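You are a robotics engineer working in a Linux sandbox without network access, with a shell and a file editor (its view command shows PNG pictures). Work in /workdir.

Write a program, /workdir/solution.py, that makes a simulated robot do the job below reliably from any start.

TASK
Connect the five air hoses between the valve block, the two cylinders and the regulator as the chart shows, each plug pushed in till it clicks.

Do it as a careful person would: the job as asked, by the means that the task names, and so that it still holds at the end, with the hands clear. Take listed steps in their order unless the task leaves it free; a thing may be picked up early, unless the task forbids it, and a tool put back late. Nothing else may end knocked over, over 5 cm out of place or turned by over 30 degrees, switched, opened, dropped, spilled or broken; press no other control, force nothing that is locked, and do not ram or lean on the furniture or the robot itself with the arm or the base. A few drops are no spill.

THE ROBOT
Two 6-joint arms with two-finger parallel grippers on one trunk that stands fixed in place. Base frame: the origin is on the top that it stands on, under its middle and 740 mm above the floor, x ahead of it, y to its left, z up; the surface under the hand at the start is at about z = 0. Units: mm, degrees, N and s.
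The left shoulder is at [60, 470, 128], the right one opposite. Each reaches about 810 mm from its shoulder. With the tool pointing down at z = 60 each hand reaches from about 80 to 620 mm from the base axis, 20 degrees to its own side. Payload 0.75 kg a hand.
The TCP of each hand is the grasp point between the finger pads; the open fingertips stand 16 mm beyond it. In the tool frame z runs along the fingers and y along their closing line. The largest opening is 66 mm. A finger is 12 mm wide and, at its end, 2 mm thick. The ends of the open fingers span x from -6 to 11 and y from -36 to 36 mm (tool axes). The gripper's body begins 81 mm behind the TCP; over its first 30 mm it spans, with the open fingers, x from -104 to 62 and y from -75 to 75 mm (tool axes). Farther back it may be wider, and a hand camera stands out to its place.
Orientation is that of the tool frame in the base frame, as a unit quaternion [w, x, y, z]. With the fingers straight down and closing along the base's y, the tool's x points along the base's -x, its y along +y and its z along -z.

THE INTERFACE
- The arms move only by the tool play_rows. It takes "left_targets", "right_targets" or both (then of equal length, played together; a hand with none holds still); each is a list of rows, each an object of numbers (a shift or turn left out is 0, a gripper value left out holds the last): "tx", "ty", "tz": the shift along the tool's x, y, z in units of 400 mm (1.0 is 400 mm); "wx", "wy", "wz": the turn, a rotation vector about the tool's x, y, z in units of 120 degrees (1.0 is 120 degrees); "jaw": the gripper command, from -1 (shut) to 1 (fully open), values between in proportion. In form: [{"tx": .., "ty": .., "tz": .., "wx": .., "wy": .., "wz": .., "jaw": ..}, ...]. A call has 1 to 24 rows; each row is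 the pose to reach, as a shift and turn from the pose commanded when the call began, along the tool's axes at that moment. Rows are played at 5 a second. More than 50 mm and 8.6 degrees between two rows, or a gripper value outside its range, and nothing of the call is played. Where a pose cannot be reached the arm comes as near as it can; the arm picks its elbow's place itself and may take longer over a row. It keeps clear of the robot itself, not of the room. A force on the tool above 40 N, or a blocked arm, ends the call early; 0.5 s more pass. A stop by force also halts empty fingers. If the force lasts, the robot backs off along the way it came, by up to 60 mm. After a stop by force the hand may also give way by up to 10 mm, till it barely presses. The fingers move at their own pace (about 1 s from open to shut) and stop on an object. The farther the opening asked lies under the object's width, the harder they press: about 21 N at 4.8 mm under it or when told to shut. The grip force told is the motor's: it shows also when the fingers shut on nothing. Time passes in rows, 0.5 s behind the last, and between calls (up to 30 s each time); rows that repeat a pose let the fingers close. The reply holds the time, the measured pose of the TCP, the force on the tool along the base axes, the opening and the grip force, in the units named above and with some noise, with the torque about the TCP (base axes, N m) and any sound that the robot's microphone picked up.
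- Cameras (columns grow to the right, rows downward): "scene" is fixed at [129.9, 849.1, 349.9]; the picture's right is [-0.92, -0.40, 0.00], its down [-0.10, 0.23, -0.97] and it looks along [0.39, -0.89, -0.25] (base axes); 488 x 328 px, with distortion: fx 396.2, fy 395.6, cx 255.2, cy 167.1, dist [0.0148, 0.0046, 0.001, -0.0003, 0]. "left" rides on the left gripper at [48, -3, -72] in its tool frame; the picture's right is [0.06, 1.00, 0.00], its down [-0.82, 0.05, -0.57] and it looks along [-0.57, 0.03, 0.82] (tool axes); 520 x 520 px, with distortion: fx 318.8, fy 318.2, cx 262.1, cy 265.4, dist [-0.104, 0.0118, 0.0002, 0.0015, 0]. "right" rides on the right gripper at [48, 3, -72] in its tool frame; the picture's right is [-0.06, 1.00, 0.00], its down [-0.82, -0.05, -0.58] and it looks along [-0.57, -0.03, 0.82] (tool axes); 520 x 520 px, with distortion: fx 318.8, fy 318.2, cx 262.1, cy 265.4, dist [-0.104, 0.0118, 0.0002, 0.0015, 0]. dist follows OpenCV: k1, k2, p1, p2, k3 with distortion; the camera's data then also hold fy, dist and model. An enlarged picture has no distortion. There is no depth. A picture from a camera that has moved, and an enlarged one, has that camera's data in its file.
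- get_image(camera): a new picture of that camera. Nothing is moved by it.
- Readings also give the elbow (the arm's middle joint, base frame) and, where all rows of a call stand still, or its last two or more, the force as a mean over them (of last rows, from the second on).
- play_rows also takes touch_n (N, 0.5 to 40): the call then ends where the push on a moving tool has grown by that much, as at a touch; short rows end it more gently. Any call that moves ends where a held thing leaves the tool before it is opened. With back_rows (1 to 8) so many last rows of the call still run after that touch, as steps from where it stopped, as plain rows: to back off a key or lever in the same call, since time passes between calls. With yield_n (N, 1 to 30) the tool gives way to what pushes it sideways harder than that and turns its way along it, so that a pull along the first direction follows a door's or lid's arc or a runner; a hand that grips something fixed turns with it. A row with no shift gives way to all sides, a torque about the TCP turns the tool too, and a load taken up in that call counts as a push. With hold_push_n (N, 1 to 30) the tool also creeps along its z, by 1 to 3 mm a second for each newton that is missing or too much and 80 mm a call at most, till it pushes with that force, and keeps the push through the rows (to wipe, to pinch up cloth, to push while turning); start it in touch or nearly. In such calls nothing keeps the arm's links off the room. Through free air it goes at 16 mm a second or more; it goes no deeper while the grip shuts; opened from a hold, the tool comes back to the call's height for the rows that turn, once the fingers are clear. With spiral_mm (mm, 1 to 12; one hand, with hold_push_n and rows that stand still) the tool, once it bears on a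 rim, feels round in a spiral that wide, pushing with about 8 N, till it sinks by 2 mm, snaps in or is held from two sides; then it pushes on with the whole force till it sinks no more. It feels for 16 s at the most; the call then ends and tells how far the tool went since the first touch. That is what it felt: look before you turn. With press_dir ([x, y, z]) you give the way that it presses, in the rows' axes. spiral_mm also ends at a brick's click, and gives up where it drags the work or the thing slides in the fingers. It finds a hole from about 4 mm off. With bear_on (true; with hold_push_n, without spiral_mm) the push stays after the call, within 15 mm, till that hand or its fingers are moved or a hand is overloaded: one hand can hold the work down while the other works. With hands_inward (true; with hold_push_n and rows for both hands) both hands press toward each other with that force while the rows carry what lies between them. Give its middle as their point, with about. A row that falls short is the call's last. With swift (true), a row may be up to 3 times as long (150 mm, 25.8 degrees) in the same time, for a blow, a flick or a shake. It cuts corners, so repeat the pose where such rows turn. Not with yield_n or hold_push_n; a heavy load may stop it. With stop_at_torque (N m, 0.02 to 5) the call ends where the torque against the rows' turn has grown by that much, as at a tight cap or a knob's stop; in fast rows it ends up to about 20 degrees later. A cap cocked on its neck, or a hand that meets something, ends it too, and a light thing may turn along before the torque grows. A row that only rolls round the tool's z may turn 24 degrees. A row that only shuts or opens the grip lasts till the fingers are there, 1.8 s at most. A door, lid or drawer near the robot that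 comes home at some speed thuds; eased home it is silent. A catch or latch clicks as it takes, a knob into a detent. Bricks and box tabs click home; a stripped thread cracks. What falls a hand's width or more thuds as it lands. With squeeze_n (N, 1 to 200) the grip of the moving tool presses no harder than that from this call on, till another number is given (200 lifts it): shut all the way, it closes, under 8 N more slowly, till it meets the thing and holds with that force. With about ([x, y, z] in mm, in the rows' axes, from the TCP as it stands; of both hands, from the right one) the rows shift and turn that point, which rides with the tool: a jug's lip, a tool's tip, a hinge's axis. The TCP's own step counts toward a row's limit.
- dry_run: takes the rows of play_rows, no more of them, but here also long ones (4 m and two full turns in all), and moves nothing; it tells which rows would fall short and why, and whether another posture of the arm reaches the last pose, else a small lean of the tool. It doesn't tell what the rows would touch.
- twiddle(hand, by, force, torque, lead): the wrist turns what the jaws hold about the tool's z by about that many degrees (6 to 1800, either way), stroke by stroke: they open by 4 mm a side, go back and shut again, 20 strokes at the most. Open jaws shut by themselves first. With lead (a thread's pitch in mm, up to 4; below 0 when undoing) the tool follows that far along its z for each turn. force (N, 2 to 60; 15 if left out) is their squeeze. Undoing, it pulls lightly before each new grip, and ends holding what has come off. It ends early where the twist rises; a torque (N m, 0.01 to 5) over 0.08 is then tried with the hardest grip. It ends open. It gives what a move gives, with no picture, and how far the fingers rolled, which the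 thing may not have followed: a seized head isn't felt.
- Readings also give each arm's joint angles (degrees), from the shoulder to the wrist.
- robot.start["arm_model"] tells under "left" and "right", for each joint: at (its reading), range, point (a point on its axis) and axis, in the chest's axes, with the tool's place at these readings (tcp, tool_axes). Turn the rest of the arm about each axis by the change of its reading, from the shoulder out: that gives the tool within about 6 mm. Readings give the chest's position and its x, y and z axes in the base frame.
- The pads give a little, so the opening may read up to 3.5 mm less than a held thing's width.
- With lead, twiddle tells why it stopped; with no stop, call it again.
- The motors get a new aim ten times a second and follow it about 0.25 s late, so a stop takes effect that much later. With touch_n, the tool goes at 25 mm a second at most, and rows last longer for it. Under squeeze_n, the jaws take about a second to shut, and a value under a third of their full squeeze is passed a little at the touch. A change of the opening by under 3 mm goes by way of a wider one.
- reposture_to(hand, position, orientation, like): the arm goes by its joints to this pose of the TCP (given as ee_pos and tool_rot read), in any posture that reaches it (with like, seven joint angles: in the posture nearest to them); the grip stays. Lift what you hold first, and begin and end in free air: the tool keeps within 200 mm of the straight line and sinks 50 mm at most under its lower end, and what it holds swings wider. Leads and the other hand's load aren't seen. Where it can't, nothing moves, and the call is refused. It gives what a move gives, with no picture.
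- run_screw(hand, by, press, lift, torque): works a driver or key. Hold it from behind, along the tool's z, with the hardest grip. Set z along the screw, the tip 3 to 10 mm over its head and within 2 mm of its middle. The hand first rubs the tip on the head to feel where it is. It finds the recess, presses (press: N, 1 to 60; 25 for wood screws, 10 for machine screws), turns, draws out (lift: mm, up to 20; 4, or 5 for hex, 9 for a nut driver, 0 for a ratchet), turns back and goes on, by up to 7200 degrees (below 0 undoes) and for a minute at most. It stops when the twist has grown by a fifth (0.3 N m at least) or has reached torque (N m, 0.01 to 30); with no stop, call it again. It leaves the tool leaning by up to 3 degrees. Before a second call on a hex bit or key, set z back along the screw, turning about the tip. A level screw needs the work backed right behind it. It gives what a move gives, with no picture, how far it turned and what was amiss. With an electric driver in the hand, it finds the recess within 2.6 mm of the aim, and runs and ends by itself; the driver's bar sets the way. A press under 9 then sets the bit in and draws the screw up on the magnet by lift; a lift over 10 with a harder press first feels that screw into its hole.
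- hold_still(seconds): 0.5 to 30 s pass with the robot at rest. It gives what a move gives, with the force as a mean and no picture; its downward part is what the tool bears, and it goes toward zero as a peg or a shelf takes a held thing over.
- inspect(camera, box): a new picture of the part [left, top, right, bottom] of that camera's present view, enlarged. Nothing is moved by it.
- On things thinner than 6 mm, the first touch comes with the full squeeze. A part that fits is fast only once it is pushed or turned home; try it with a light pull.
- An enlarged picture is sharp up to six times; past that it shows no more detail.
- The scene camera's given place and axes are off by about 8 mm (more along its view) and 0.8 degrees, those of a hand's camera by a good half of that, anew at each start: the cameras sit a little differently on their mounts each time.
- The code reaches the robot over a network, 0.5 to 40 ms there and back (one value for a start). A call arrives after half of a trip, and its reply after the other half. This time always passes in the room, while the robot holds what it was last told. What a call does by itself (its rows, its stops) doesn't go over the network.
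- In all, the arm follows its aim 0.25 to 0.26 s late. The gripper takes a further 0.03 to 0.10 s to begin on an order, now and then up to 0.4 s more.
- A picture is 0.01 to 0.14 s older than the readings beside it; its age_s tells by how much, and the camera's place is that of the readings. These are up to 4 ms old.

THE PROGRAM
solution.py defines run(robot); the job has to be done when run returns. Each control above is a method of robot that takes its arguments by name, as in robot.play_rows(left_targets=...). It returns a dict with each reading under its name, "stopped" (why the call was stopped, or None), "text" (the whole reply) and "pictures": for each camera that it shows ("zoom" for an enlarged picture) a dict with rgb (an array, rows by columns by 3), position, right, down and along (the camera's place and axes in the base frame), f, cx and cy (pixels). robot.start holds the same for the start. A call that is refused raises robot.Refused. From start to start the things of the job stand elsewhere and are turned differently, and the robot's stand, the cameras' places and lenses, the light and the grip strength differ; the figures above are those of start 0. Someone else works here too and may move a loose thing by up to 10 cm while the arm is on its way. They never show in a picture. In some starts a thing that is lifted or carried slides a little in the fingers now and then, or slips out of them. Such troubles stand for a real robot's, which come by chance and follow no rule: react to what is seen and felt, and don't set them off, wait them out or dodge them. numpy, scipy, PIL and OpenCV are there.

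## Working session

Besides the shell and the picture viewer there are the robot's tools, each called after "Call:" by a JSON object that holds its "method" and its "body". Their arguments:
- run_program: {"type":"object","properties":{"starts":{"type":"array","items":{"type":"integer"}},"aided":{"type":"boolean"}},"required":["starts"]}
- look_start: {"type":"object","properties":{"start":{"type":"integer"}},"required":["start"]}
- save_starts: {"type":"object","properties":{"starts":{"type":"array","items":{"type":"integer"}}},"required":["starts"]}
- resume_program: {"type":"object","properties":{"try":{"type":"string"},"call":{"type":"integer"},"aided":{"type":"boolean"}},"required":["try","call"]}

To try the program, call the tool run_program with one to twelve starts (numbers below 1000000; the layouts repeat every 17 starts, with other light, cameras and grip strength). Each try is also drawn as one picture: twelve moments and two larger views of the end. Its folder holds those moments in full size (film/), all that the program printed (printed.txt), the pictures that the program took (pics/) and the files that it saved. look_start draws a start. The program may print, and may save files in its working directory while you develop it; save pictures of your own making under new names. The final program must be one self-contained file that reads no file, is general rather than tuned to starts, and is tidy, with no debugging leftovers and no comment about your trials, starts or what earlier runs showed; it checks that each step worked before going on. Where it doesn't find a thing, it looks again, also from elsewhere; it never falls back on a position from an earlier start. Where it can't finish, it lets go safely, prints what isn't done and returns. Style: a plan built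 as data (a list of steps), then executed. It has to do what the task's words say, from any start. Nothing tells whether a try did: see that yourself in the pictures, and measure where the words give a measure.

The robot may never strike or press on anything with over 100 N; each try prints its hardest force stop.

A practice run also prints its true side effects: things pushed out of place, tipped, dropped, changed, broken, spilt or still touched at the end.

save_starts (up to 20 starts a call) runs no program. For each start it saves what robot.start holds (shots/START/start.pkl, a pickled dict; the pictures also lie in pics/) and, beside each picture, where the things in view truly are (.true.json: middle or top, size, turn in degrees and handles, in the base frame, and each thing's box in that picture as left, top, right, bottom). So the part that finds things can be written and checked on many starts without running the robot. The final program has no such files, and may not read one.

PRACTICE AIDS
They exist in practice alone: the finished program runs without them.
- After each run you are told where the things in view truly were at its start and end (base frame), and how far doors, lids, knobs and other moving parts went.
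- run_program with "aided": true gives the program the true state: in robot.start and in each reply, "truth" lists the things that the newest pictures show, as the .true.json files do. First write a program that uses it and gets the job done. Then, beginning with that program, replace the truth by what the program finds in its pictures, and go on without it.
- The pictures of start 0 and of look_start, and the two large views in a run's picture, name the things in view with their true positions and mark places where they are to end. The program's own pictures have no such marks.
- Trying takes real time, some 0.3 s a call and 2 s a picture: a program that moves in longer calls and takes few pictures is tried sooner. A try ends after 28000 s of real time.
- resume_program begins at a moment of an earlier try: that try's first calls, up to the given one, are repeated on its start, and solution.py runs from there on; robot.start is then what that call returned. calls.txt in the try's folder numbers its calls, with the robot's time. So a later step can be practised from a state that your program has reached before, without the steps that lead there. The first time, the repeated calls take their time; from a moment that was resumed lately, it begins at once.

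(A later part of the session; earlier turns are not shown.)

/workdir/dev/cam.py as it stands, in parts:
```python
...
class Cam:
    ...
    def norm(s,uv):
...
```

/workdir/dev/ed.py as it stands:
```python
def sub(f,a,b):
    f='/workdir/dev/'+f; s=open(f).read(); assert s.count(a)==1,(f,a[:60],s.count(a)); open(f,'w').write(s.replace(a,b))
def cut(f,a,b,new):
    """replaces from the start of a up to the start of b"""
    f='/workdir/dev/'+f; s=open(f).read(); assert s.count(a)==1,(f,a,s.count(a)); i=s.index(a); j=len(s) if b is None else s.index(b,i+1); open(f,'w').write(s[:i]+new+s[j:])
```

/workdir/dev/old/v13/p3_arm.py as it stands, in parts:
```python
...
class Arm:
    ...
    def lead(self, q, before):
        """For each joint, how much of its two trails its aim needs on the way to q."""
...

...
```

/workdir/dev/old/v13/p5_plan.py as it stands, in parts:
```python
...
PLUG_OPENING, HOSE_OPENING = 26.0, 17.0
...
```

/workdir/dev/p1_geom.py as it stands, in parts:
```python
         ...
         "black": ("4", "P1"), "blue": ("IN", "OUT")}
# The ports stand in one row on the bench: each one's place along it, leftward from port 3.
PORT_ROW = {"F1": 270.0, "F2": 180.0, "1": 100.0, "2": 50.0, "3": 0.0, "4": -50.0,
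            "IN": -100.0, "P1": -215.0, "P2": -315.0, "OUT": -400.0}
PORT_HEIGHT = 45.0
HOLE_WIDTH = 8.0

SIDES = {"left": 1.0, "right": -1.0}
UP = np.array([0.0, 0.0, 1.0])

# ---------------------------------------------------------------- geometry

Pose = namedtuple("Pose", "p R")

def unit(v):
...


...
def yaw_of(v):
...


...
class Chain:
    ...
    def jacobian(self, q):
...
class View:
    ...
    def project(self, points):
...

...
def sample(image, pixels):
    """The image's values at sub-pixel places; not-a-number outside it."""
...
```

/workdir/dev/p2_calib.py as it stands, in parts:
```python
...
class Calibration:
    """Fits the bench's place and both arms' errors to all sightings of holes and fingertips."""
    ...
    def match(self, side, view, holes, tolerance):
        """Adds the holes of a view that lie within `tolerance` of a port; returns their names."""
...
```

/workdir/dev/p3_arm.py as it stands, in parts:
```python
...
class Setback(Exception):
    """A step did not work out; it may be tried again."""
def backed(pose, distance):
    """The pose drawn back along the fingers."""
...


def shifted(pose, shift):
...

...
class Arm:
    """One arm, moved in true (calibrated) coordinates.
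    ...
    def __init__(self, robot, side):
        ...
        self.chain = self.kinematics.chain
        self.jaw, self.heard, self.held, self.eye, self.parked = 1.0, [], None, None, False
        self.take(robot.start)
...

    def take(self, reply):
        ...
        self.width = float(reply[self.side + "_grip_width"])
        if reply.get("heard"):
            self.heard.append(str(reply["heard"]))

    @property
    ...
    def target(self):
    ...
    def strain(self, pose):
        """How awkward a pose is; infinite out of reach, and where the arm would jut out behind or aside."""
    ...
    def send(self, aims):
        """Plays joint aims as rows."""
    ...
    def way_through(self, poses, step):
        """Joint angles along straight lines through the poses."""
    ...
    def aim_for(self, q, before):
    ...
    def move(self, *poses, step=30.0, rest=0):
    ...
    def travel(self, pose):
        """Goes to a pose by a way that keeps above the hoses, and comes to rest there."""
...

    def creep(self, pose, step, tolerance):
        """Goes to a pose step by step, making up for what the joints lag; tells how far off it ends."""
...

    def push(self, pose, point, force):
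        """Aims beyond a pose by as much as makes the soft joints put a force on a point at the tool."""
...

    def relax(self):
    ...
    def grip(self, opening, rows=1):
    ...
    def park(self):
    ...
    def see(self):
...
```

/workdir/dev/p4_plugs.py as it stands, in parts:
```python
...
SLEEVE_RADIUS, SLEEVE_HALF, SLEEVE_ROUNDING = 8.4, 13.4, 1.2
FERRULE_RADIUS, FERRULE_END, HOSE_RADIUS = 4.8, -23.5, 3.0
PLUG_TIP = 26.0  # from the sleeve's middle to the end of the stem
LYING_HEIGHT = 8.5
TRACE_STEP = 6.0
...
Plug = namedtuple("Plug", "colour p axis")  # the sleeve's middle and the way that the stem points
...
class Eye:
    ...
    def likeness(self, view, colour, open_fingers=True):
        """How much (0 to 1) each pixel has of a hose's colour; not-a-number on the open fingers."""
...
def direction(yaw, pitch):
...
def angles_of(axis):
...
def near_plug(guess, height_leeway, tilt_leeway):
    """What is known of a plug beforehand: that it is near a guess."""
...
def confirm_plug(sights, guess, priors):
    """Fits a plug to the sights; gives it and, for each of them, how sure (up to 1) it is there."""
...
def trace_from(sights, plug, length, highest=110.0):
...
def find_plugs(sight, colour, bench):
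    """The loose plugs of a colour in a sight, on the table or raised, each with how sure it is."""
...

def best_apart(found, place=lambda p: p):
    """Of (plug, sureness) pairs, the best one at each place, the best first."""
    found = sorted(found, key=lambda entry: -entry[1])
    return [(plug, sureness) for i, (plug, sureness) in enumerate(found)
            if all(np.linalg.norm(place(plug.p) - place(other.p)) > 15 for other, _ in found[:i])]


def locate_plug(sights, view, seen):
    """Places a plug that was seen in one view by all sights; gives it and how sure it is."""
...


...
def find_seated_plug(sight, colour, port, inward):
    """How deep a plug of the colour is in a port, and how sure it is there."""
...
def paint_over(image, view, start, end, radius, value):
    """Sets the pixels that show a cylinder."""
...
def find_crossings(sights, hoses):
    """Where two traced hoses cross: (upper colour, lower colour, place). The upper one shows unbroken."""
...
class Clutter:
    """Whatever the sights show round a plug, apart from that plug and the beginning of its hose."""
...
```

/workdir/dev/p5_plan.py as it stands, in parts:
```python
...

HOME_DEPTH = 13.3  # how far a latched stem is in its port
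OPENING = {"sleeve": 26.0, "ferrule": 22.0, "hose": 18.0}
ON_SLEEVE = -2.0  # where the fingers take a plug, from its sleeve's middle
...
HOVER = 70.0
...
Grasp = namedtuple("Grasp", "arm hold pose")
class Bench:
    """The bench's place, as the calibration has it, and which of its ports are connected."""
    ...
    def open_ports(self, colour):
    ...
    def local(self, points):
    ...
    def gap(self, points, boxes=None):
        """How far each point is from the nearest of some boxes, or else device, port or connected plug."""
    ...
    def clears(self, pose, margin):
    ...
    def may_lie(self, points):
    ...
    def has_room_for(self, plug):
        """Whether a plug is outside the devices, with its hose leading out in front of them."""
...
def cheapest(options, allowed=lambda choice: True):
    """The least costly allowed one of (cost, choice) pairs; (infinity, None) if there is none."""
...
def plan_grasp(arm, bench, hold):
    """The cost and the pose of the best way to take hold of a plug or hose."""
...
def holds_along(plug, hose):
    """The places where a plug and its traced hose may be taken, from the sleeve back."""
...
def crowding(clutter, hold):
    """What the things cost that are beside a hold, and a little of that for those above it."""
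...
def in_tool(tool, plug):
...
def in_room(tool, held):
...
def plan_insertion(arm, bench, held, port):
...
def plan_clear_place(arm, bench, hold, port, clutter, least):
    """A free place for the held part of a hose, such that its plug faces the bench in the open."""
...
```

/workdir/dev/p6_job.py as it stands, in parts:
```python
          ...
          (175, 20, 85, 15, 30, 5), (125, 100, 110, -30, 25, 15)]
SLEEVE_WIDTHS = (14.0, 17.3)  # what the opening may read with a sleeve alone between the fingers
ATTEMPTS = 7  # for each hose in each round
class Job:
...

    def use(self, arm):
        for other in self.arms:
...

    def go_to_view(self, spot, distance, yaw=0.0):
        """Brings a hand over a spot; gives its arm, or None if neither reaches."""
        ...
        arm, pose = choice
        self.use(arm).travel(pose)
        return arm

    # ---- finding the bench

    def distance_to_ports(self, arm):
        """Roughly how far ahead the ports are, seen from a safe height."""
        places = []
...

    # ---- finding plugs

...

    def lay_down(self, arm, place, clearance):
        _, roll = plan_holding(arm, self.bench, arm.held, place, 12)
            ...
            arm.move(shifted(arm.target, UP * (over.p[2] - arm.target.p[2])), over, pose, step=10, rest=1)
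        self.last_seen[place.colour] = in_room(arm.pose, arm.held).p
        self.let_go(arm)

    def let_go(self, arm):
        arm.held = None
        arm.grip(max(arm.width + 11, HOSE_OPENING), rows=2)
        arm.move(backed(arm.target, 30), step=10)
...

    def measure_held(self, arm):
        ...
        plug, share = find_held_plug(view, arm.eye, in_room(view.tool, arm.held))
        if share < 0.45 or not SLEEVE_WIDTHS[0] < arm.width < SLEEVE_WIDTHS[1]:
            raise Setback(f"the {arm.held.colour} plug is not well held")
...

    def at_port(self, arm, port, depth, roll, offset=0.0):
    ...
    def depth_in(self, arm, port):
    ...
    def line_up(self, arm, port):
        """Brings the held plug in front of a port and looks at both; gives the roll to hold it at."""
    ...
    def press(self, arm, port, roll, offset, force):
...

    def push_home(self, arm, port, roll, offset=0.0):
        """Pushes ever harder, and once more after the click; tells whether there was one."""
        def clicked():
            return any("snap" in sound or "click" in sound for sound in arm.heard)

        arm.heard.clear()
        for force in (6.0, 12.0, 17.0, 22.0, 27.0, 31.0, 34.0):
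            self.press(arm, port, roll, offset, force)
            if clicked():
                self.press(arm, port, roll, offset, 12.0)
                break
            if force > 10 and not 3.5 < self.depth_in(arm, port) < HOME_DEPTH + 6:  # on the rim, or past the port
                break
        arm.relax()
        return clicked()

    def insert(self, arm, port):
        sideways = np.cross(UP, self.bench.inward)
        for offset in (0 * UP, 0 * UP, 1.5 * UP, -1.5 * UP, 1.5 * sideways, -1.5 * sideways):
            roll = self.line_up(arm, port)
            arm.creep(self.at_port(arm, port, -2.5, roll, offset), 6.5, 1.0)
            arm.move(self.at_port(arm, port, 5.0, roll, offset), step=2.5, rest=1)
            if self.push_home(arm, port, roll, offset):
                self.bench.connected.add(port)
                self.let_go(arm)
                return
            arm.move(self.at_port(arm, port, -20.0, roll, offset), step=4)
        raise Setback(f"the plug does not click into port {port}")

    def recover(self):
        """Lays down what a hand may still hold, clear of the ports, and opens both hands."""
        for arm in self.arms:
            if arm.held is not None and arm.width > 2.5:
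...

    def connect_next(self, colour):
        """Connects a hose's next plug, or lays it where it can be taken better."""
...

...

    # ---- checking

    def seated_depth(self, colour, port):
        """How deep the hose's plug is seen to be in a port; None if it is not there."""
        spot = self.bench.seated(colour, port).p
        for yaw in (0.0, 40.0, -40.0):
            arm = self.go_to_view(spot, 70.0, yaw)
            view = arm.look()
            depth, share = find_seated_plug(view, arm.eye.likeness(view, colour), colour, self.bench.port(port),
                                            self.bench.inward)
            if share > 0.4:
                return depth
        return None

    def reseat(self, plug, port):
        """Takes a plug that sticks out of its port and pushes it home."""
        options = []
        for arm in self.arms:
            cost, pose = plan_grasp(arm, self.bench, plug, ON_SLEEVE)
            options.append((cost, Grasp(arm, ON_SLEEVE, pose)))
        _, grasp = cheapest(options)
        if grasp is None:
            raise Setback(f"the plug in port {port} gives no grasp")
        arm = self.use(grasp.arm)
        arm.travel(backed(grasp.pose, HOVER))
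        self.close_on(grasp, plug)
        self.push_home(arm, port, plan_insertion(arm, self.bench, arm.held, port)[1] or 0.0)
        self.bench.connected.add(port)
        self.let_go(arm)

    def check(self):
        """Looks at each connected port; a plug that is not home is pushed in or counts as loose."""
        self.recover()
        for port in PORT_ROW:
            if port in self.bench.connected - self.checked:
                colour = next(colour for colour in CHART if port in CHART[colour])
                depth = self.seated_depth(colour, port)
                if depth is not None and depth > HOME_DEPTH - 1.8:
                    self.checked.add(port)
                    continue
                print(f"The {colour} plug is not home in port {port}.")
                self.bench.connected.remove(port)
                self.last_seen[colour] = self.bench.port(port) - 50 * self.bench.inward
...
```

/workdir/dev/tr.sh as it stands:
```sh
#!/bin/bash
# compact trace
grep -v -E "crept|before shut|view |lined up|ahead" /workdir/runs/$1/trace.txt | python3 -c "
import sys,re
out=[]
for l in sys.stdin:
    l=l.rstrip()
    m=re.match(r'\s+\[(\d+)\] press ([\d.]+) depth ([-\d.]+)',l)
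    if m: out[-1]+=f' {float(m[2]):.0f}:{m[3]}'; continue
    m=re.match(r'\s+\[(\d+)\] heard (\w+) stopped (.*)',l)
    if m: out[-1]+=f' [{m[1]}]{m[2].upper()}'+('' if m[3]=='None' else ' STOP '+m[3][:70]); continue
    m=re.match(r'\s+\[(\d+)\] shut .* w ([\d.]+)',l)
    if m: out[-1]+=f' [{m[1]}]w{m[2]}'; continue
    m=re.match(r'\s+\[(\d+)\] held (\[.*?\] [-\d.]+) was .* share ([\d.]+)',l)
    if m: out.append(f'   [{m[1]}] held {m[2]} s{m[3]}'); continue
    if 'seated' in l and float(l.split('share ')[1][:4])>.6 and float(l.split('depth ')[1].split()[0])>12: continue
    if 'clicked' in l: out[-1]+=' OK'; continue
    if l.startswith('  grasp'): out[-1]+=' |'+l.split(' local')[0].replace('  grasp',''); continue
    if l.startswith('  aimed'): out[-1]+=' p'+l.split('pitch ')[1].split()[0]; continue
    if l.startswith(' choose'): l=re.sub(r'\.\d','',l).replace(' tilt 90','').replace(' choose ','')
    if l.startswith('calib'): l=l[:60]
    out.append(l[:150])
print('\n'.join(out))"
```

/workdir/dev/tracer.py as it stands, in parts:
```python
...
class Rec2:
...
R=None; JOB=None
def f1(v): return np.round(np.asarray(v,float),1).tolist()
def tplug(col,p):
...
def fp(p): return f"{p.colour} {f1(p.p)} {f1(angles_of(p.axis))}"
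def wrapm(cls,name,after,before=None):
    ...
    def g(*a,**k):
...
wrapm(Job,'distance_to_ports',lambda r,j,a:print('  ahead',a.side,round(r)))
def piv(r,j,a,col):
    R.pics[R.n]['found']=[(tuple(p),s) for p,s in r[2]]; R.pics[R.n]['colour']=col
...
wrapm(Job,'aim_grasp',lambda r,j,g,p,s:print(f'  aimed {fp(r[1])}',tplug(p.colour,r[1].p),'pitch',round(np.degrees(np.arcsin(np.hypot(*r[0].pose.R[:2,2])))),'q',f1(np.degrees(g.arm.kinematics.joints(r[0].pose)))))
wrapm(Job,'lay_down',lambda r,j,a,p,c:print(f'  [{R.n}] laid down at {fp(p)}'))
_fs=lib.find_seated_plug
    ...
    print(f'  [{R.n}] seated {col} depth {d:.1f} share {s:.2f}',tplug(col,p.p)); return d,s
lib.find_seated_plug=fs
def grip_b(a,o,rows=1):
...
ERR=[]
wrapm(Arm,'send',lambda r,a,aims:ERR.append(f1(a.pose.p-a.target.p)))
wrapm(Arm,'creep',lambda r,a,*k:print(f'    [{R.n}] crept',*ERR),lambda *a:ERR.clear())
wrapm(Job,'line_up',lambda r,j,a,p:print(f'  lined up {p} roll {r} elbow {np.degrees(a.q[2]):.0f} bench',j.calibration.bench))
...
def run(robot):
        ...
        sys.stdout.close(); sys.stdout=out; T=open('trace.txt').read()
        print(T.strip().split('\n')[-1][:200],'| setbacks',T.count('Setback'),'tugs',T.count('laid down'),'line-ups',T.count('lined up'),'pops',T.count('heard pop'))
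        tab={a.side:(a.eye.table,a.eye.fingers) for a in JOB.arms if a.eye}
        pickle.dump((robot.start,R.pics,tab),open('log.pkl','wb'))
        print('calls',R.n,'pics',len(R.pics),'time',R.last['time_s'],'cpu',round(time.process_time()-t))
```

```bash
cd /workdir/dev; python3 - <<'E'
from ed import *
f='p3_arm.py'
cut(f,'    def creep(self','    def push(self','''    def creep(self, pose, step, tolerance, free=0 * UP):
        """Goes to a pose step by step, making up for what the joints lag; tells how far off it ends.

        Along the direction `free` it may be held back.
        """
        way = self.way_through([pose], step)
        for i, q in enumerate(way + way[-1:] * 4):
            self.goal = q
            self.send([self.aim_for(q, self.q)] * 2)
            off = self.target.p - self.pose.p
            allowed = free * (off @ free)
            lag = q - self.q - np.linalg.solve(self.chain.jacobian(q), np.r_[allowed, 0, 0, 0])
            self.bias = np.clip(self.bias + 0.55 * lag, -self.MOST_BIAS, self.MOST_BIAS)
            if i >= len(way) - 1 and np.linalg.norm(off - allowed) < tolerance:
                break
        return np.linalg.norm(off - allowed)

''')
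sub(f,'''        if reply.get("heard"):
            self.heard.append(str(reply["heard"]))
''','''        self.heard += str(reply.get("heard") or "")
''')
sub(f,'1.0, [], None, None, False','1.0, "", None, None, False')
f='p6_job.py'
cut(f,'SLEEVE_WIDTHS =','    def use(self','''# What the opening may read with nothing but the wanted part between the fingers.
WIDTHS = {"sleeve": (14.0, 17.3), "ferrule": (2.0, 17.3), "hose": (2.0, 9.0)}
ATTEMPTS = 12  # for each hose in each round
ROUNDS = 4

Find = namedtuple("Find", "plug sure sights")  # a loose plug, whether it was clearly seen, and close sights of it


class Job:
    def __init__(self, robot):
        self.arms = [Arm(robot, side) for side in SIDES]
        self.calibration = Calibration({arm.side: arm.kinematics for arm in self.arms})
        self.bench = Bench(self.calibration)
        self.expected = {}  # where to look first for each hose's loose plugs
        self.failed = []  # places where a grasp came to nothing
        self.moved = dict.fromkeys(CHART, 0)  # how often a hose's next plug was laid elsewhere
        self.checked = set()  # ports seen to be connected since a hand last touched anything

''')
sub(f,'''        self.use(arm).travel(pose)
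        return arm
''','''        try:
            self.use(arm).travel(pose)
        except Setback as setback:
            print(f"A view is left out: {setback}")
            return None
        return arm
''')
cut(f,'    # ---- finding plugs','    def lay_down(self','''    # ---- planning

    def survey(self):
        """Sights of the whole table from high up."""
        spots = self.bench.place([(-235, y, 0) for y in range(300, -401, -140)])
        arms = (self.go_to_view(spot, 215.0) for spot in spots[::1 if self.arms[1].parked else -1])
        return [arm.see() for arm in arms if arm is not None]

    def crossings(self, colours):
        """For each pair (upper, lower) of loose hoses, how far ahead they cross that way."""
        sights, hoses, ahead = self.survey(), [], {}
        for colour in colours:
            plugs = [plug for plug, _, _ in best_apart([lead for sight in sights for lead in self.leads(sight, colour)])[:2]]
            hoses += [(colour, trace_from(sights, plug, 0.55 * HOSE_LENGTH, 25.0)[0]) for plug in plugs]
            if plugs:
                self.expected[colour] = np.mean([plug.p for plug in plugs], axis=0)
        for upper, lower, place in find_crossings(sights, hoses):
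            ahead[upper, lower] = max(ahead.get((upper, lower), 0.0), place[0])
        return ahead

    def plan(self):
        """The steps that are left. A hose that lies on another near its plugs comes before that one."""
        waiting = [colour for colour in CHART if self.bench.open_ports(colour)]
        loose = [colour for colour in waiting if len(self.bench.open_ports(colour)) == 2]
        ahead, steps = self.crossings(loose) if len(loose) > 1 else {}, []
        while waiting:
            colour = min(waiting, key=lambda lower: sum(ahead.get((upper, lower), 0) > ahead.get((lower, upper), 0)
                                                        for upper in waiting))
            waiting.remove(colour)
            steps.append((Job.connect, colour, [port for port in CHART[colour] if port != LAST_PORT]))
        return steps + [(Job.connect, colour_of(LAST_PORT), CHART[colour_of(LAST_PORT)]), (Job.check,)]

    # ---- finding plugs

    def leads(self, sight, colour):
        """What looks like a loose plug in a sight: (plug, how sure, view)."""
        for port in self.bench.connected & set(CHART[colour]):
            seated = self.bench.seated(colour, port)
            paint_over(sight.likeness[colour], sight.view, seated.p + FERRULE_END * seated.axis,
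                       seated.p + (SLEEVE_HALF + 1) * seated.axis, SLEEVE_RADIUS + 1.5, np.nan)
        return [(plug, sureness, sight.view) for plug, sureness in find_plugs(sight, colour, self.bench)]

    def scan(self, colour):
        """Yields sights of the table, outward from where a hose's loose plugs are expected."""
        middle = np.mean([self.bench.port(port) for port in CHART[colour]], axis=0) - self.bench.inward * 90
        cells = self.bench.place([(x, y, LYING_HEIGHT) for x in range(-370, 0, 30) for y in range(-570, 451, 30)])
        unseen, yaw = cells[self.bench.may_lie(cells)], (0.0, 30.0, -30.0)[len(self.failed) % 3]
        while len(unseen):
            spot = unseen[np.linalg.norm(unseen - self.expected.get(colour, middle), axis=1).argmin()]
            unseen = unseen[np.linalg.norm(unseen - spot, axis=1) > 45]
            arm = self.go_to_view(spot, 150.0, yaw)
            if arm is not None:
                sight = arm.see()
                corners = sight.view.project(unseen[:, None] + 25 * direction(np.arange(0.0, 360, 90), 0.0))
                unseen = unseen[np.isnan(sample(sight.unseen, corners)).any(1) | (sight.view.depth(unseen) > 340)]
                yield sight

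    def examine(self, plug, view):
        """Looks closely, from three places, at what seems to be a plug."""
        arm = self.go_to_view(plug.p - 15 * plug.axis, 105.0, np.clip(yaw_of(plug.axis), -30, 30))
        if arm is None:
            return None
        middle, sights = arm.target, []
        for shift in ((0, 26, 0), (0, -26, 0), (45, 0, 15)):
            pose = shifted(middle, middle.R @ shift)
            arm.move(pose if arm.strain(pose) < np.inf and self.bench.clears(pose, 8) else middle, rest=1)
            sights.append(arm.see())
        near = [lead for lead in self.leads(sights[0], plug.colour) + self.leads(sights[2], plug.colour)
                if np.linalg.norm(lead[0].p[:2] - plug.p[:2]) < 35]
        fits = [locate_plug(sights, view, seen) for seen, _, view in best_apart(near)[:2] + [(plug, 0.0, view)]]
        best, sureness = max(fits, key=lambda fit: fit[1] - np.linalg.norm(fit[0].p[:2] - plug.p[:2]) / 100)
        sure = sureness > 0.45 and self.bench.has_room_for(best) and self.bench.gap(best.p) > 3
        return Find(best if sure else plug, sure, sights)

    def follow(self, colour):
        """Follows a hose from its connected plug to the other end."""
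        sights = self.survey()
        for port in self.bench.connected & set(CHART[colour]):
            hose, _ = trace_from(sights, self.bench.seated(colour, port), HOSE_LENGTH)
            if len(hose) * TRACE_STEP > 0.7 * HOSE_LENGTH:
                end = Plug(colour, hose[-3], unit(hose[-3] - hose[-8]))
                return self.examine(end, min((sight.view for sight in sights), key=lambda view: abs(view.pose.p[1] - end.p[1])))
        return None

    def search(self, colour, port):
        """Finds the loose plug for a port: of two, the one on that port's side."""
        wanted = len(self.bench.open_ports(colour))
        leftward = np.sign(2 * PORT_ROW[port] - sum(PORT_ROW[end] for end in CHART[colour]))
        leads, rejected, patience = [], [], 3
        for count, sight in enumerate(self.scan(colour)):
            leads = best_apart([lead for lead in leads + self.leads(sight, colour)
                                if all(np.linalg.norm(lead[0].p - place) > 12 for place in rejected)])
            patience -= bool(leads)
            if len(leads) >= wanted and (wanted == 1 or leads[1][1] > 0.5) or leads and patience < 0:
                for plug, _, view in sorted(leads[:wanted], key=lambda lead: 60 * self.failures_near(lead[0].p, 30)
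                                            - leftward * self.bench.local(lead[0].p)[1]):
                    find = self.examine(plug, view)
                    if find and find.sure:
                        return find
                    rejected.append(plug.p)
            find = self.follow(colour) if count == 3 and wanted == 1 else None
            if find:
                return find
        self.failed.append(self.bench.port(port))
        raise Setback(f"no loose {colour} plug is in sight")

    def failures_near(self, place, distance):
        return sum(np.linalg.norm(place - other) < distance for other in self.failed)

    # ---- handling plugs

    def choose_grasp(self, find, hose, port, clutter):
        """The best grasp: on the sleeve to connect the plug, or farther back to lay it elsewhere first."""
        options = []
        for hold in holds_along(find.plug if find.sure else None, hose):
            extra = crowding(clutter, hold) + 4 * self.failures_near(hold.p, 9)
            if hold.kind != "sleeve":
                extra += 2.5 + 2 * self.moved[find.plug.colour] + abs(hold.behind - 35) / 30
            for arm in self.arms:
                cost, pose = plan_grasp(arm, self.bench, hold)
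                if pose is not None and hold.kind == "sleeve":
                    cost += plan_insertion(arm, self.bench, in_tool(pose, find.plug), port)[0]
                options.append((cost + extra + 0.3 * arm.parked, Grasp(arm, hold, pose)))
        _, grasp = cheapest(options)
        if grasp is None:
            self.failed.append(find.plug.p)
            raise Setback(f"no arm can take the {find.plug.colour} plug")
        return grasp

    def aim_grasp(self, grasp, plug):
        """Looks again from over the grasp; gives the grasp, set right, and what it is to hold."""
        arm, hold, pose = grasp
        self.use(arm).travel(backed(pose, HOVER))
        sight = arm.see()
        shifts = np.outer(np.linspace(-5, 5, 21), unit(np.cross(UP, hold.axis)))
        points = hold.p + shifts[:, None] + np.outer(np.linspace(-14, 14, 15), hold.axis)
        showing = np.nan_to_num(sample(sight.odds[plug.colour], sight.view.project(points))).mean(1)
        if showing.max() < -0.2:
            raise Setback(f"the {plug.colour} hose is not where it was seen")
        if hold.kind == "hose":
            shift = shifts[(showing - np.linalg.norm(shifts, axis=1) / 30).argmax()]
        else:
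            seen, (sureness,) = confirm_plug([sight], plug, near_plug(plug, 0.5, 0.02))
            shift = (seen.p - plug.p) * (sureness > 0.5)
        held = Plug(plug.colour, (plug.p if hold.kind == "sleeve" else hold.p) + shift, hold.axis)
        return Grasp(arm, hold._replace(p=hold.p + shift), shifted(pose, shift * [1, 1, 0])), held

    def close_on(self, grasp, held):
        """Comes down with the fingers shut, so that they part the hoses above, and then takes hold."""
        arm, hold, pose = grasp
        self.checked.clear()
        arm.grip(2.0)
        arm.move(backed(pose, 45), step=12)
        arm.creep(backed(pose, 21), 12, 2.5)
        arm.grip(OPENING[hold.kind])
        if arm.creep(pose, 7, 1.2) > 4.5:
            raise Setback(f"something keeps the fingers from the {held.colour} plug")
        arm.held = in_tool(arm.pose, held)
        arm.grip(0, rows=2)
        if not WIDTHS[hold.kind][0] < arm.width < WIDTHS[hold.kind][1]:
            self.let_go(arm)
            raise Setback(f"the fingers did not close on the {held.colour} {hold.kind} alone")

    def lift(self, arm):
        """Draws a plug out from under the ports and lifts it."""
        plug, pose = in_room(arm.target, arm.held), arm.target
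        back = -self.bench.inward * max(self.bench.local(plug.p)[0] + PLUG_TIP + 45, 0.0)
        arm.move(shifted(pose, 6 * UP), shifted(pose, back + 10 * UP),
                 shifted(pose, back + max(75 - plug.p[2], 20) * UP), step=12)

''')
sub(f,'''        self.last_seen[place.colour] =''','''        self.expected[place.colour] =''')
sub(f,'''max(arm.width + 11, HOSE_OPENING)''','''max(arm.width + 11, OPENING["hose"])''')
sub(f,'''        if share < 0.45 or not SLEEVE_WIDTHS[0] < arm.width < SLEEVE_WIDTHS[1]:''','''        if share < 0.5 or not WIDTHS["sleeve"][0] < arm.width < WIDTHS["sleeve"][1]:''')
cut(f,'    def push_home','    def recover','''    def push_home(self, arm, port, roll, offset=0.0):
        """Pushes ever harder, and once more after the click; tells whether there was one."""
        since = len(arm.heard)

        def clicked():
            return any(sound in arm.heard[since:] for sound in ("snap", "click"))

        for force in (6.0, 12.0, 17.0, 22.0, 27.0, 31.0, 34.0):
            self.press(arm, port, roll, offset, force)
            if clicked():
                self.press(arm, port, roll, offset, 12.0)
                break
            if force > 10 and not 3.5 < self.depth_in(arm, port) < HOME_DEPTH + 6:  # on the rim, or past the port
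                break
        return clicked()

    def insert(self, arm, port):
        inward, sideways = self.bench.inward, np.cross(UP, self.bench.inward)
        for offset in (0 * UP, 0 * UP, 1.8 * UP, -1.8 * UP, 1.8 * sideways, -1.8 * sideways):
            roll = self.line_up(arm, port)
            if arm.creep(self.at_port(arm, port, -3.0, roll, offset), 6.3, 0.8) > 3.0:
                raise Setback(f"something holds the hand back from port {port}")
            arm.creep(self.at_port(arm, port, 4.0, roll, offset), 3.6, 1.0, inward)
            if self.push_home(arm, port, roll, offset):
                self.bench.connected.add(port)
                arm.relax()
                self.let_go(arm)
                return
            arm.move(self.at_port(arm, port, -20.0, roll, offset), step=4)
        raise Setback(f"the plug does not click into port {port}")

''')
cut(f,'    def connect_next','    # ---- checking','''    def connect_next(self, colour, port):
        """Connects a plug to a port, or lays it where it can be taken better."""
        find = self.search(colour, port)
        self.expected[colour] = find.plug.p
        hose, _ = trace_from(find.sights, find.plug, 150.0)
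        clutter = Clutter(find.sights, find.plug, hose)
        grasp = self.choose_grasp(find, hose, port, clutter)
        self.failed.append(grasp.hold.p)
        grasp, held = self.aim_grasp(grasp, find.plug)
        self.close_on(grasp, held)
        if grasp.hold.kind == "sleeve":
            self.lift(grasp.arm)
            self.insert(grasp.arm, port)
            self.failed.clear()
            self.moved[colour] = 0
            self.expect_beside(colour, port)
            print(f"The {colour} plug clicked into port {port}.")
        else:
            place = plan_clear_place(grasp.arm, self.bench, grasp.hold, port, clutter, 45.0 + 20 * min(self.moved[colour], 3))
            if place is None:
                raise Setback(f"there is no better place for the {colour} plug")
            self.moved[colour] += 1
            self.lay_down(grasp.arm, place, 12.0)
            self.failed.pop()

    def expect_beside(self, colour, port):
        """A hose drags its other plug along to somewhere beside the port."""
        other = self.bench.port(next(end for end in CHART[colour] if end != port))
        self.expected[colour] = self.bench.port(port) + 75 * unit(other - self.bench.port(port)) - 65 * self.bench.inward

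    def connect(self, colour, ports):
        for _ in range(ATTEMPTS):
            try:
                self.recover()
                if any("pop" in arm.heard for arm in self.arms):
                    self.check()
                waiting = [port for port in ports if port not in self.bench.connected]
                if not waiting:
                    return
                self.connect_next(colour, waiting[0])
            except Setback as setback:
                print(f"Setback with the {colour} hose: {setback}")

''')
cut(f,'    def seated_depth',None,'''    def seated_depth(self, colour, port):
        """How deep the hose's plug is seen to be in a port, by the best of some views; None if it is not there."""
        depths = []
        for yaw in (0.0, 40.0, -40.0):
            arm = self.go_to_view(self.bench.seated(colour, port).p, 70.0, yaw)
            if arm is not None:
                depth, sureness = find_seated_plug(arm.see(), colour, self.bench.port(port), self.bench.inward)
                depths += [depth] * int(sureness > 0.45)
            if max(depths, default=0.0) > LATCHED_DEPTH:
                break
        return max(depths, default=None)

    def reseat(self, plug, port):
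        """Takes a plug that sticks out of its port and pushes it home."""
        hold = holds_along(plug, [])[0]
        _, grasp = cheapest((cost, Grasp(arm, hold, pose)) for arm in self.arms
                            for cost, pose in [plan_grasp(arm, self.bench, hold)])
        if grasp is None:
            raise Setback(f"the plug in port {port} gives no grasp")
        arm = self.use(grasp.arm)
        arm.travel(backed(grasp.pose, HOVER))
        self.close_on(grasp, plug)
        self.push_home(arm, port, plan_insertion(arm, self.bench, arm.held, port)[1] or 0.0)
        self.bench.connected.add(port)
        arm.relax()
        self.let_go(arm)

    def check(self):
        """Looks at each connected port; a plug that is not home is pushed in or counts as loose."""
        self.recover()
        for arm in self.arms:
            arm.heard = ""
        for port in PORT_ROW:
            if port in self.bench.connected - self.checked:
                colour = colour_of(port)
                depth = self.seated_depth(colour, port)
                if depth is not None and depth > LATCHED_DEPTH:
                    self.checked.add(port)
                    continue
                print(f"The {colour} plug is not home in port {port}.")
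                self.bench.connected.remove(port)
                self.expected[colour] = self.bench.port(port) - 50 * self.bench.inward
                if depth is not None:
                    self.reseat(self.bench.seated(colour, port, depth), port)

    def clear_hands(self):
        self.recover()
        for arm in self.arms:
            arm.park()

    def report(self):
        missing = [f"{colour} to {port}" for colour in CHART for port in CHART[colour] if port not in self.checked]
        print("Not done: " + ", ".join(missing) + "." if missing else "All five hoses are connected.")


def execute(job, steps):
    """Carries out (method, arguments...) steps; tells whether all went without a setback."""
    smooth = True
    for step, *arguments in steps:
        try:
            step(job, *arguments)
        except Setback as setback:
            print(f"Setback: {setback}")
            smooth = False
    return smooth


def run(robot):
    job = Job(robot)
    if any(execute(job, [(Job.calibrate,)]) for _ in range(2)):
        for _ in range(ROUNDS):
            execute(job, job.plan())
            if len(job.checked) == len(PORT_ROW):
                break
    execute(job, [(Job.clear_hands,), (Job.report,)])
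''')
f='p1_geom.py'
cut(f,'CHART = ','# The ports stand','''# The chart, in the usual order of work; each hose goes to its outer port first.
CHART = {"black": ("P1", "4"), "green": ("P2", "3"), "red": ("F1", "2"), "yellow": ("F2", "1"), "blue": ("OUT", "IN")}
LAST_PORT = "IN"  # its hose has to be laid across two others
''')
sub(f,'''HOLE_WIDTH = 8.0
''','''HOLE_WIDTH = 8.0
HOSE_LENGTH = 486.0  # from one plug's ferrule to the front of the other's sleeve
''')
sub(f,'''

# ---------------------------------------------------------------- geometry''','''

def colour_of(port):
    return next(colour for colour in CHART if port in CHART[colour])


# ---------------------------------------------------------------- geometry''')
sub('p5_plan.py','''HOME_DEPTH = 13.3  # how far a latched stem is in its port
''','''HOME_DEPTH, LATCHED_DEPTH = 13.3, 11.6  # how far a latched stem is in its port, and the least that it may seem
''')
cut('p4_plugs.py','def best_apart','def locate_plug','''def best_apart(found, place=lambda p: p):
    """Of (plug, sureness, ...) entries, the best one at each place, the best first."""
    found = sorted(found, key=lambda entry: -entry[1])
    return [entry for i, entry in enumerate(found)
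            if all(np.linalg.norm(place(entry[0].p) - place(other[0].p)) > 15 for other in found[:i])]


''')
# tracer
f='tracer.py'
sub(f,'>260','>420')
cut(f,'def piv(','wrapm(Job,\'lay_down\'','''def piv(r,j,s,col):
    n=s.view.n; R.pics[n].setdefault('found',[]).extend((tuple(p),x) for p,x,_ in r)
    print(f'  [{n}] view',' | '.join(f"{fp(p)} {x:.2f}" for p,x,_ in r))
wrapm(Job,'leads',piv)
def tp(p):
    T=[t for t in (R.truth or []) if t['name']==p.colour+' hose plug']
    if not T: return ''
    t=min(T,key=lambda t:np.linalg.norm(t['centre']-p.p)); d=np.linalg.norm(t['centre']-p.p)
    return f" TRUE {t['centre']} {t['yaw']+90} {t['tilt']}" if d>9 else ''
def f0(v): return ','.join(f'{x:.0f}' for x in v)
wrapm(Job,'examine',lambda r,j,p,v:print(f'#[{R.n}] {p.colour[:3]} '+('no view' if r is None else f"{f0(r.plug.p)} {f0(angles_of(r.plug.axis))}{'' if r.sure else ' UNSURE'}{tp(r.plug)}")))
wrapm(Job,'follow',lambda r,j,c:print('+ followed' if r else '+ follow failed'))
wrapm(Job,'plan',lambda r,j:print('#plan',*['+'.join(s[2]) for s in r[:-1]]))
wrapm(Job,'crossings',lambda r,j,c:print('#cross',*[f'{u[:3]}>{l[:3]}@{x:.0f}' for (u,l),x in r.items()]))
def cg(r,j,find,hose,port,cl):
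    H=holds_along(find.plug if find.sure else None,hose); print('  crowd',[(round(h.behind),round(crowding(cl,h),1)) for h in H[:7]],'hose z',f0(hose[::4,2]))
    print(f'+ >{port} {r.arm.side[0].upper()} {r.hold.kind}{r.hold.behind:.0f} c{crowding(cl,r.hold):.1f} p{np.degrees(np.arcsin(np.hypot(*r.pose.R[:2,2]))):.0f}')
wrapm(Job,'choose_grasp',cg)
wrapm(Job,'aim_grasp',lambda r,j,g,p:print(f'  aimed shift {f1(r[0].hold.p-g.hold.p)}'))
''')
sub(f,"print(f'  [{R.n}] laid down at {fp(p)}')","print(f'+ [{R.n}] laid down {f0(p.p[:2])}')")
cut(f,'def fs(','lib.find_seated_plug=fs','''def fs(sight,col,port,inw):
    d,s=_fs(sight,col,port,inw); p=Plug(col,port+inw*(d-PLUG_TIP),inw); R.pics[sight.view.n]['found']=[(tuple(p),s)]
    print('#' if s<.55 or d<11.9 else ' ',f'[{R.n}] seated {col} depth {d:.1f} share {s:.2f}',tplug(col,p.p)); return d,s
''')
sub(f,"lambda r,a,*k:print(f'    [{R.n}] crept',*ERR),lambda *a:ERR.clear()","lambda r,a,*k:print(f'    [{R.n}] crept',*ERR,'bias',f1(np.degrees(a.bias))),lambda *a:ERR.clear()")
cut(f,"        print(T.strip()","        tab=","""        print(T.strip().split('\\n')[-1][:200],'| setbacks',T.count('Setback'),'tugs',T.count('laid down'),'line-ups',T.count('lined up'),'pops',T.count('heard pop'))
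""")
open('/workdir/dev/tr.sh','w').write('''#!/bin/bash
# compact trace; plain successes are shortened
for d in "$@"; do echo "== $d"; python3 - /workdir/runs/$d/trace.txt <<'P'
import sys,re
out=['']
for l in open(sys.argv[1]):
    l=l.rstrip()
    m=re.match(r'\\s+\\[(\\d+)\\] press ([\\d.]+) depth ([-\\d.]+)',l)
    if m:
        if float(m[2])==12 and not out[-1].endswith('SNAP') and float(m[3])<4: out[-1]+=f' RIM{m[3]}'
        if float(m[2])>=31: out[-1]+=f' {float(m[2]):.0f}:{m[3]}'
        continue
    m=re.match(r'\\s+\\[(\\d+)\\] heard (\\w+) stopped (.*)',l)
    if m: out[-1]+=('' if m[2]=='snap' and m[3]=='None' else f' [{m[1]}]{m[2].upper()}')+('' if m[3]=='None' else ' STOP '+m[3][:90]); continue
    m=re.match(r'\\s+\\[(\\d+)\\] shut .* w ([\\d.]+)',l)
    if m: out[-1]+='' if 14.8<float(m[2])<16.2 else f' w{m[2]}'; continue
    m=re.match(r'\\s+\\[(\\d+)\\] held (\\[.*?\\]) ([-\\d.]+) was .* share ([\\d.]+)',l)
    if m: out[-1]+='' if 22<float(m[3])<38 and float(m[4])>.68 else f' [{m[1]}]held{m[3]}/s{m[4]}'; continue
    if 'clicked' in l: out[-1]+=' OK'; continue
    if l.startswith('+'): out[-1]+=l[1:].replace('sleeve0 c0.0 p30','').replace('sleeve0','s'); continue
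    if l.startswith(' '): continue
    if l.startswith('calib'): l=l[:40]
    if l.startswith('Setback with'): out[-1]+=' !'+l.split(': ',1)[1][:70]; continue
    out.append(l.lstrip('#')[:150])
ok=re.compile(r'^\\[\\d+\\] \\w+ [-\\d,]+ [-\\d,]+ >(\\w+) ([LR]) (s c[01].\\d p(25|30|35))? OK$')
line=''
for l in out[1:]:
    m=ok.match(l)
    if m: line+=f'{m[1]}{m[2].lower()} '; continue
    print(line+l); line=''
P
done
''')
E
cd ..; cat > solution.py <<'E'
import sys; sys.path.insert(0,'/workdir/dev')
from tracer import run
E
python3 -c "import solution"; python3 -m pyflakes --version 2>&1 | head -1; cat dev/p[1-6]_*.py > /tmp/all.py; python3 -m py_compile /tmp/all.py
```

```text
python3.13: No module named pyflakes
```

Call:
{"method": "run_program", "body": {"starts": [15], "aided": true}}

```text
start 15: the program did not end by itself; ended at 44917 s after 27660 calls; force stops 1, the hardest at 48 N; side effects: none; picture: runs/015_start15/film.png
truly, at the start (base frame, mm): red air hose middle [326.0, 220.0, 4.0]; red hose plug middle [433.0, 295.0, 9.0], turned -77.0 degrees; red hose plug middle [463.0, 216.0, 9.0], turned -73.0 degrees; yellow air hose middle [333.0, 206.0, 9.0]; yellow hose plug middle [435.0, 135.0, 9.0], turned -144.0 degrees; yellow hose plug middle [399.0, 86.0, 9.0], turned -138.0 degrees; green air hose middle [272.0, -54.0, 4.0]; green hose plug middle [403.0, -24.0, 9.0], turned -95.0 degrees; green hose plug middle [395.0, -107.0, 9.0], turned -95.0 degrees; black air hose middle [368.0, -70.0, 11.0]; black hose plug middle [501.0, -91.0, 9.0], turned -119.0 degrees; black hose plug middle [460.0, -164.0, 8.0], turned -119.0 degrees; blue air hose middle [242.0, -307.0, 4.0]; blue hose plug middle [368.0, -261.0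, 9.0], turned -88.0 degrees; blue hose plug middle [371.0, -345.0, 9.0], turned -88.0 degrees; hose chart middle [692.0, 5.0, 197.0], turned -91.0 degrees
truly, at the end (base frame, mm): red air hose middle [346.0, 250.0, 18.0]; red hose plug middle [496.0, 315.0, 45.0], turned -90.0 degrees; red hose plug middle [409.0, 96.0, 11.0], turned -138.0 degrees; yellow air hose middle [370.0, 189.0, 23.0]; yellow hose plug middle [495.0, 225.0, 45.0], turned -91.0 degrees; yellow hose plug middle [496.0, 145.0, 45.0], turned -90.0 degrees; green air hose middle [342.0, -141.0, 39.0]; green hose plug middle [356.0, 49.0, 9.0], turned -34.0 degrees; green hose plug middle [496.0, -270.0, 45.0], turned -91.0 degrees; black air hose middle [375.0, -93.0, 25.0]; black hose plug middle [496.0, -5.0, 45.0], turned -89.0 degrees; black hose plug middle [496.0, -170.0, 45.0], turned -90.0 degrees; blue air hose middle [393.0, -206.0, 30.0]; blue hose plug middle [496.0, -55.0, 45.0], turned -89.0 degrees; blue hose plug middle [496.0, -355.0, 45.0], turned -91.0 degrees
```

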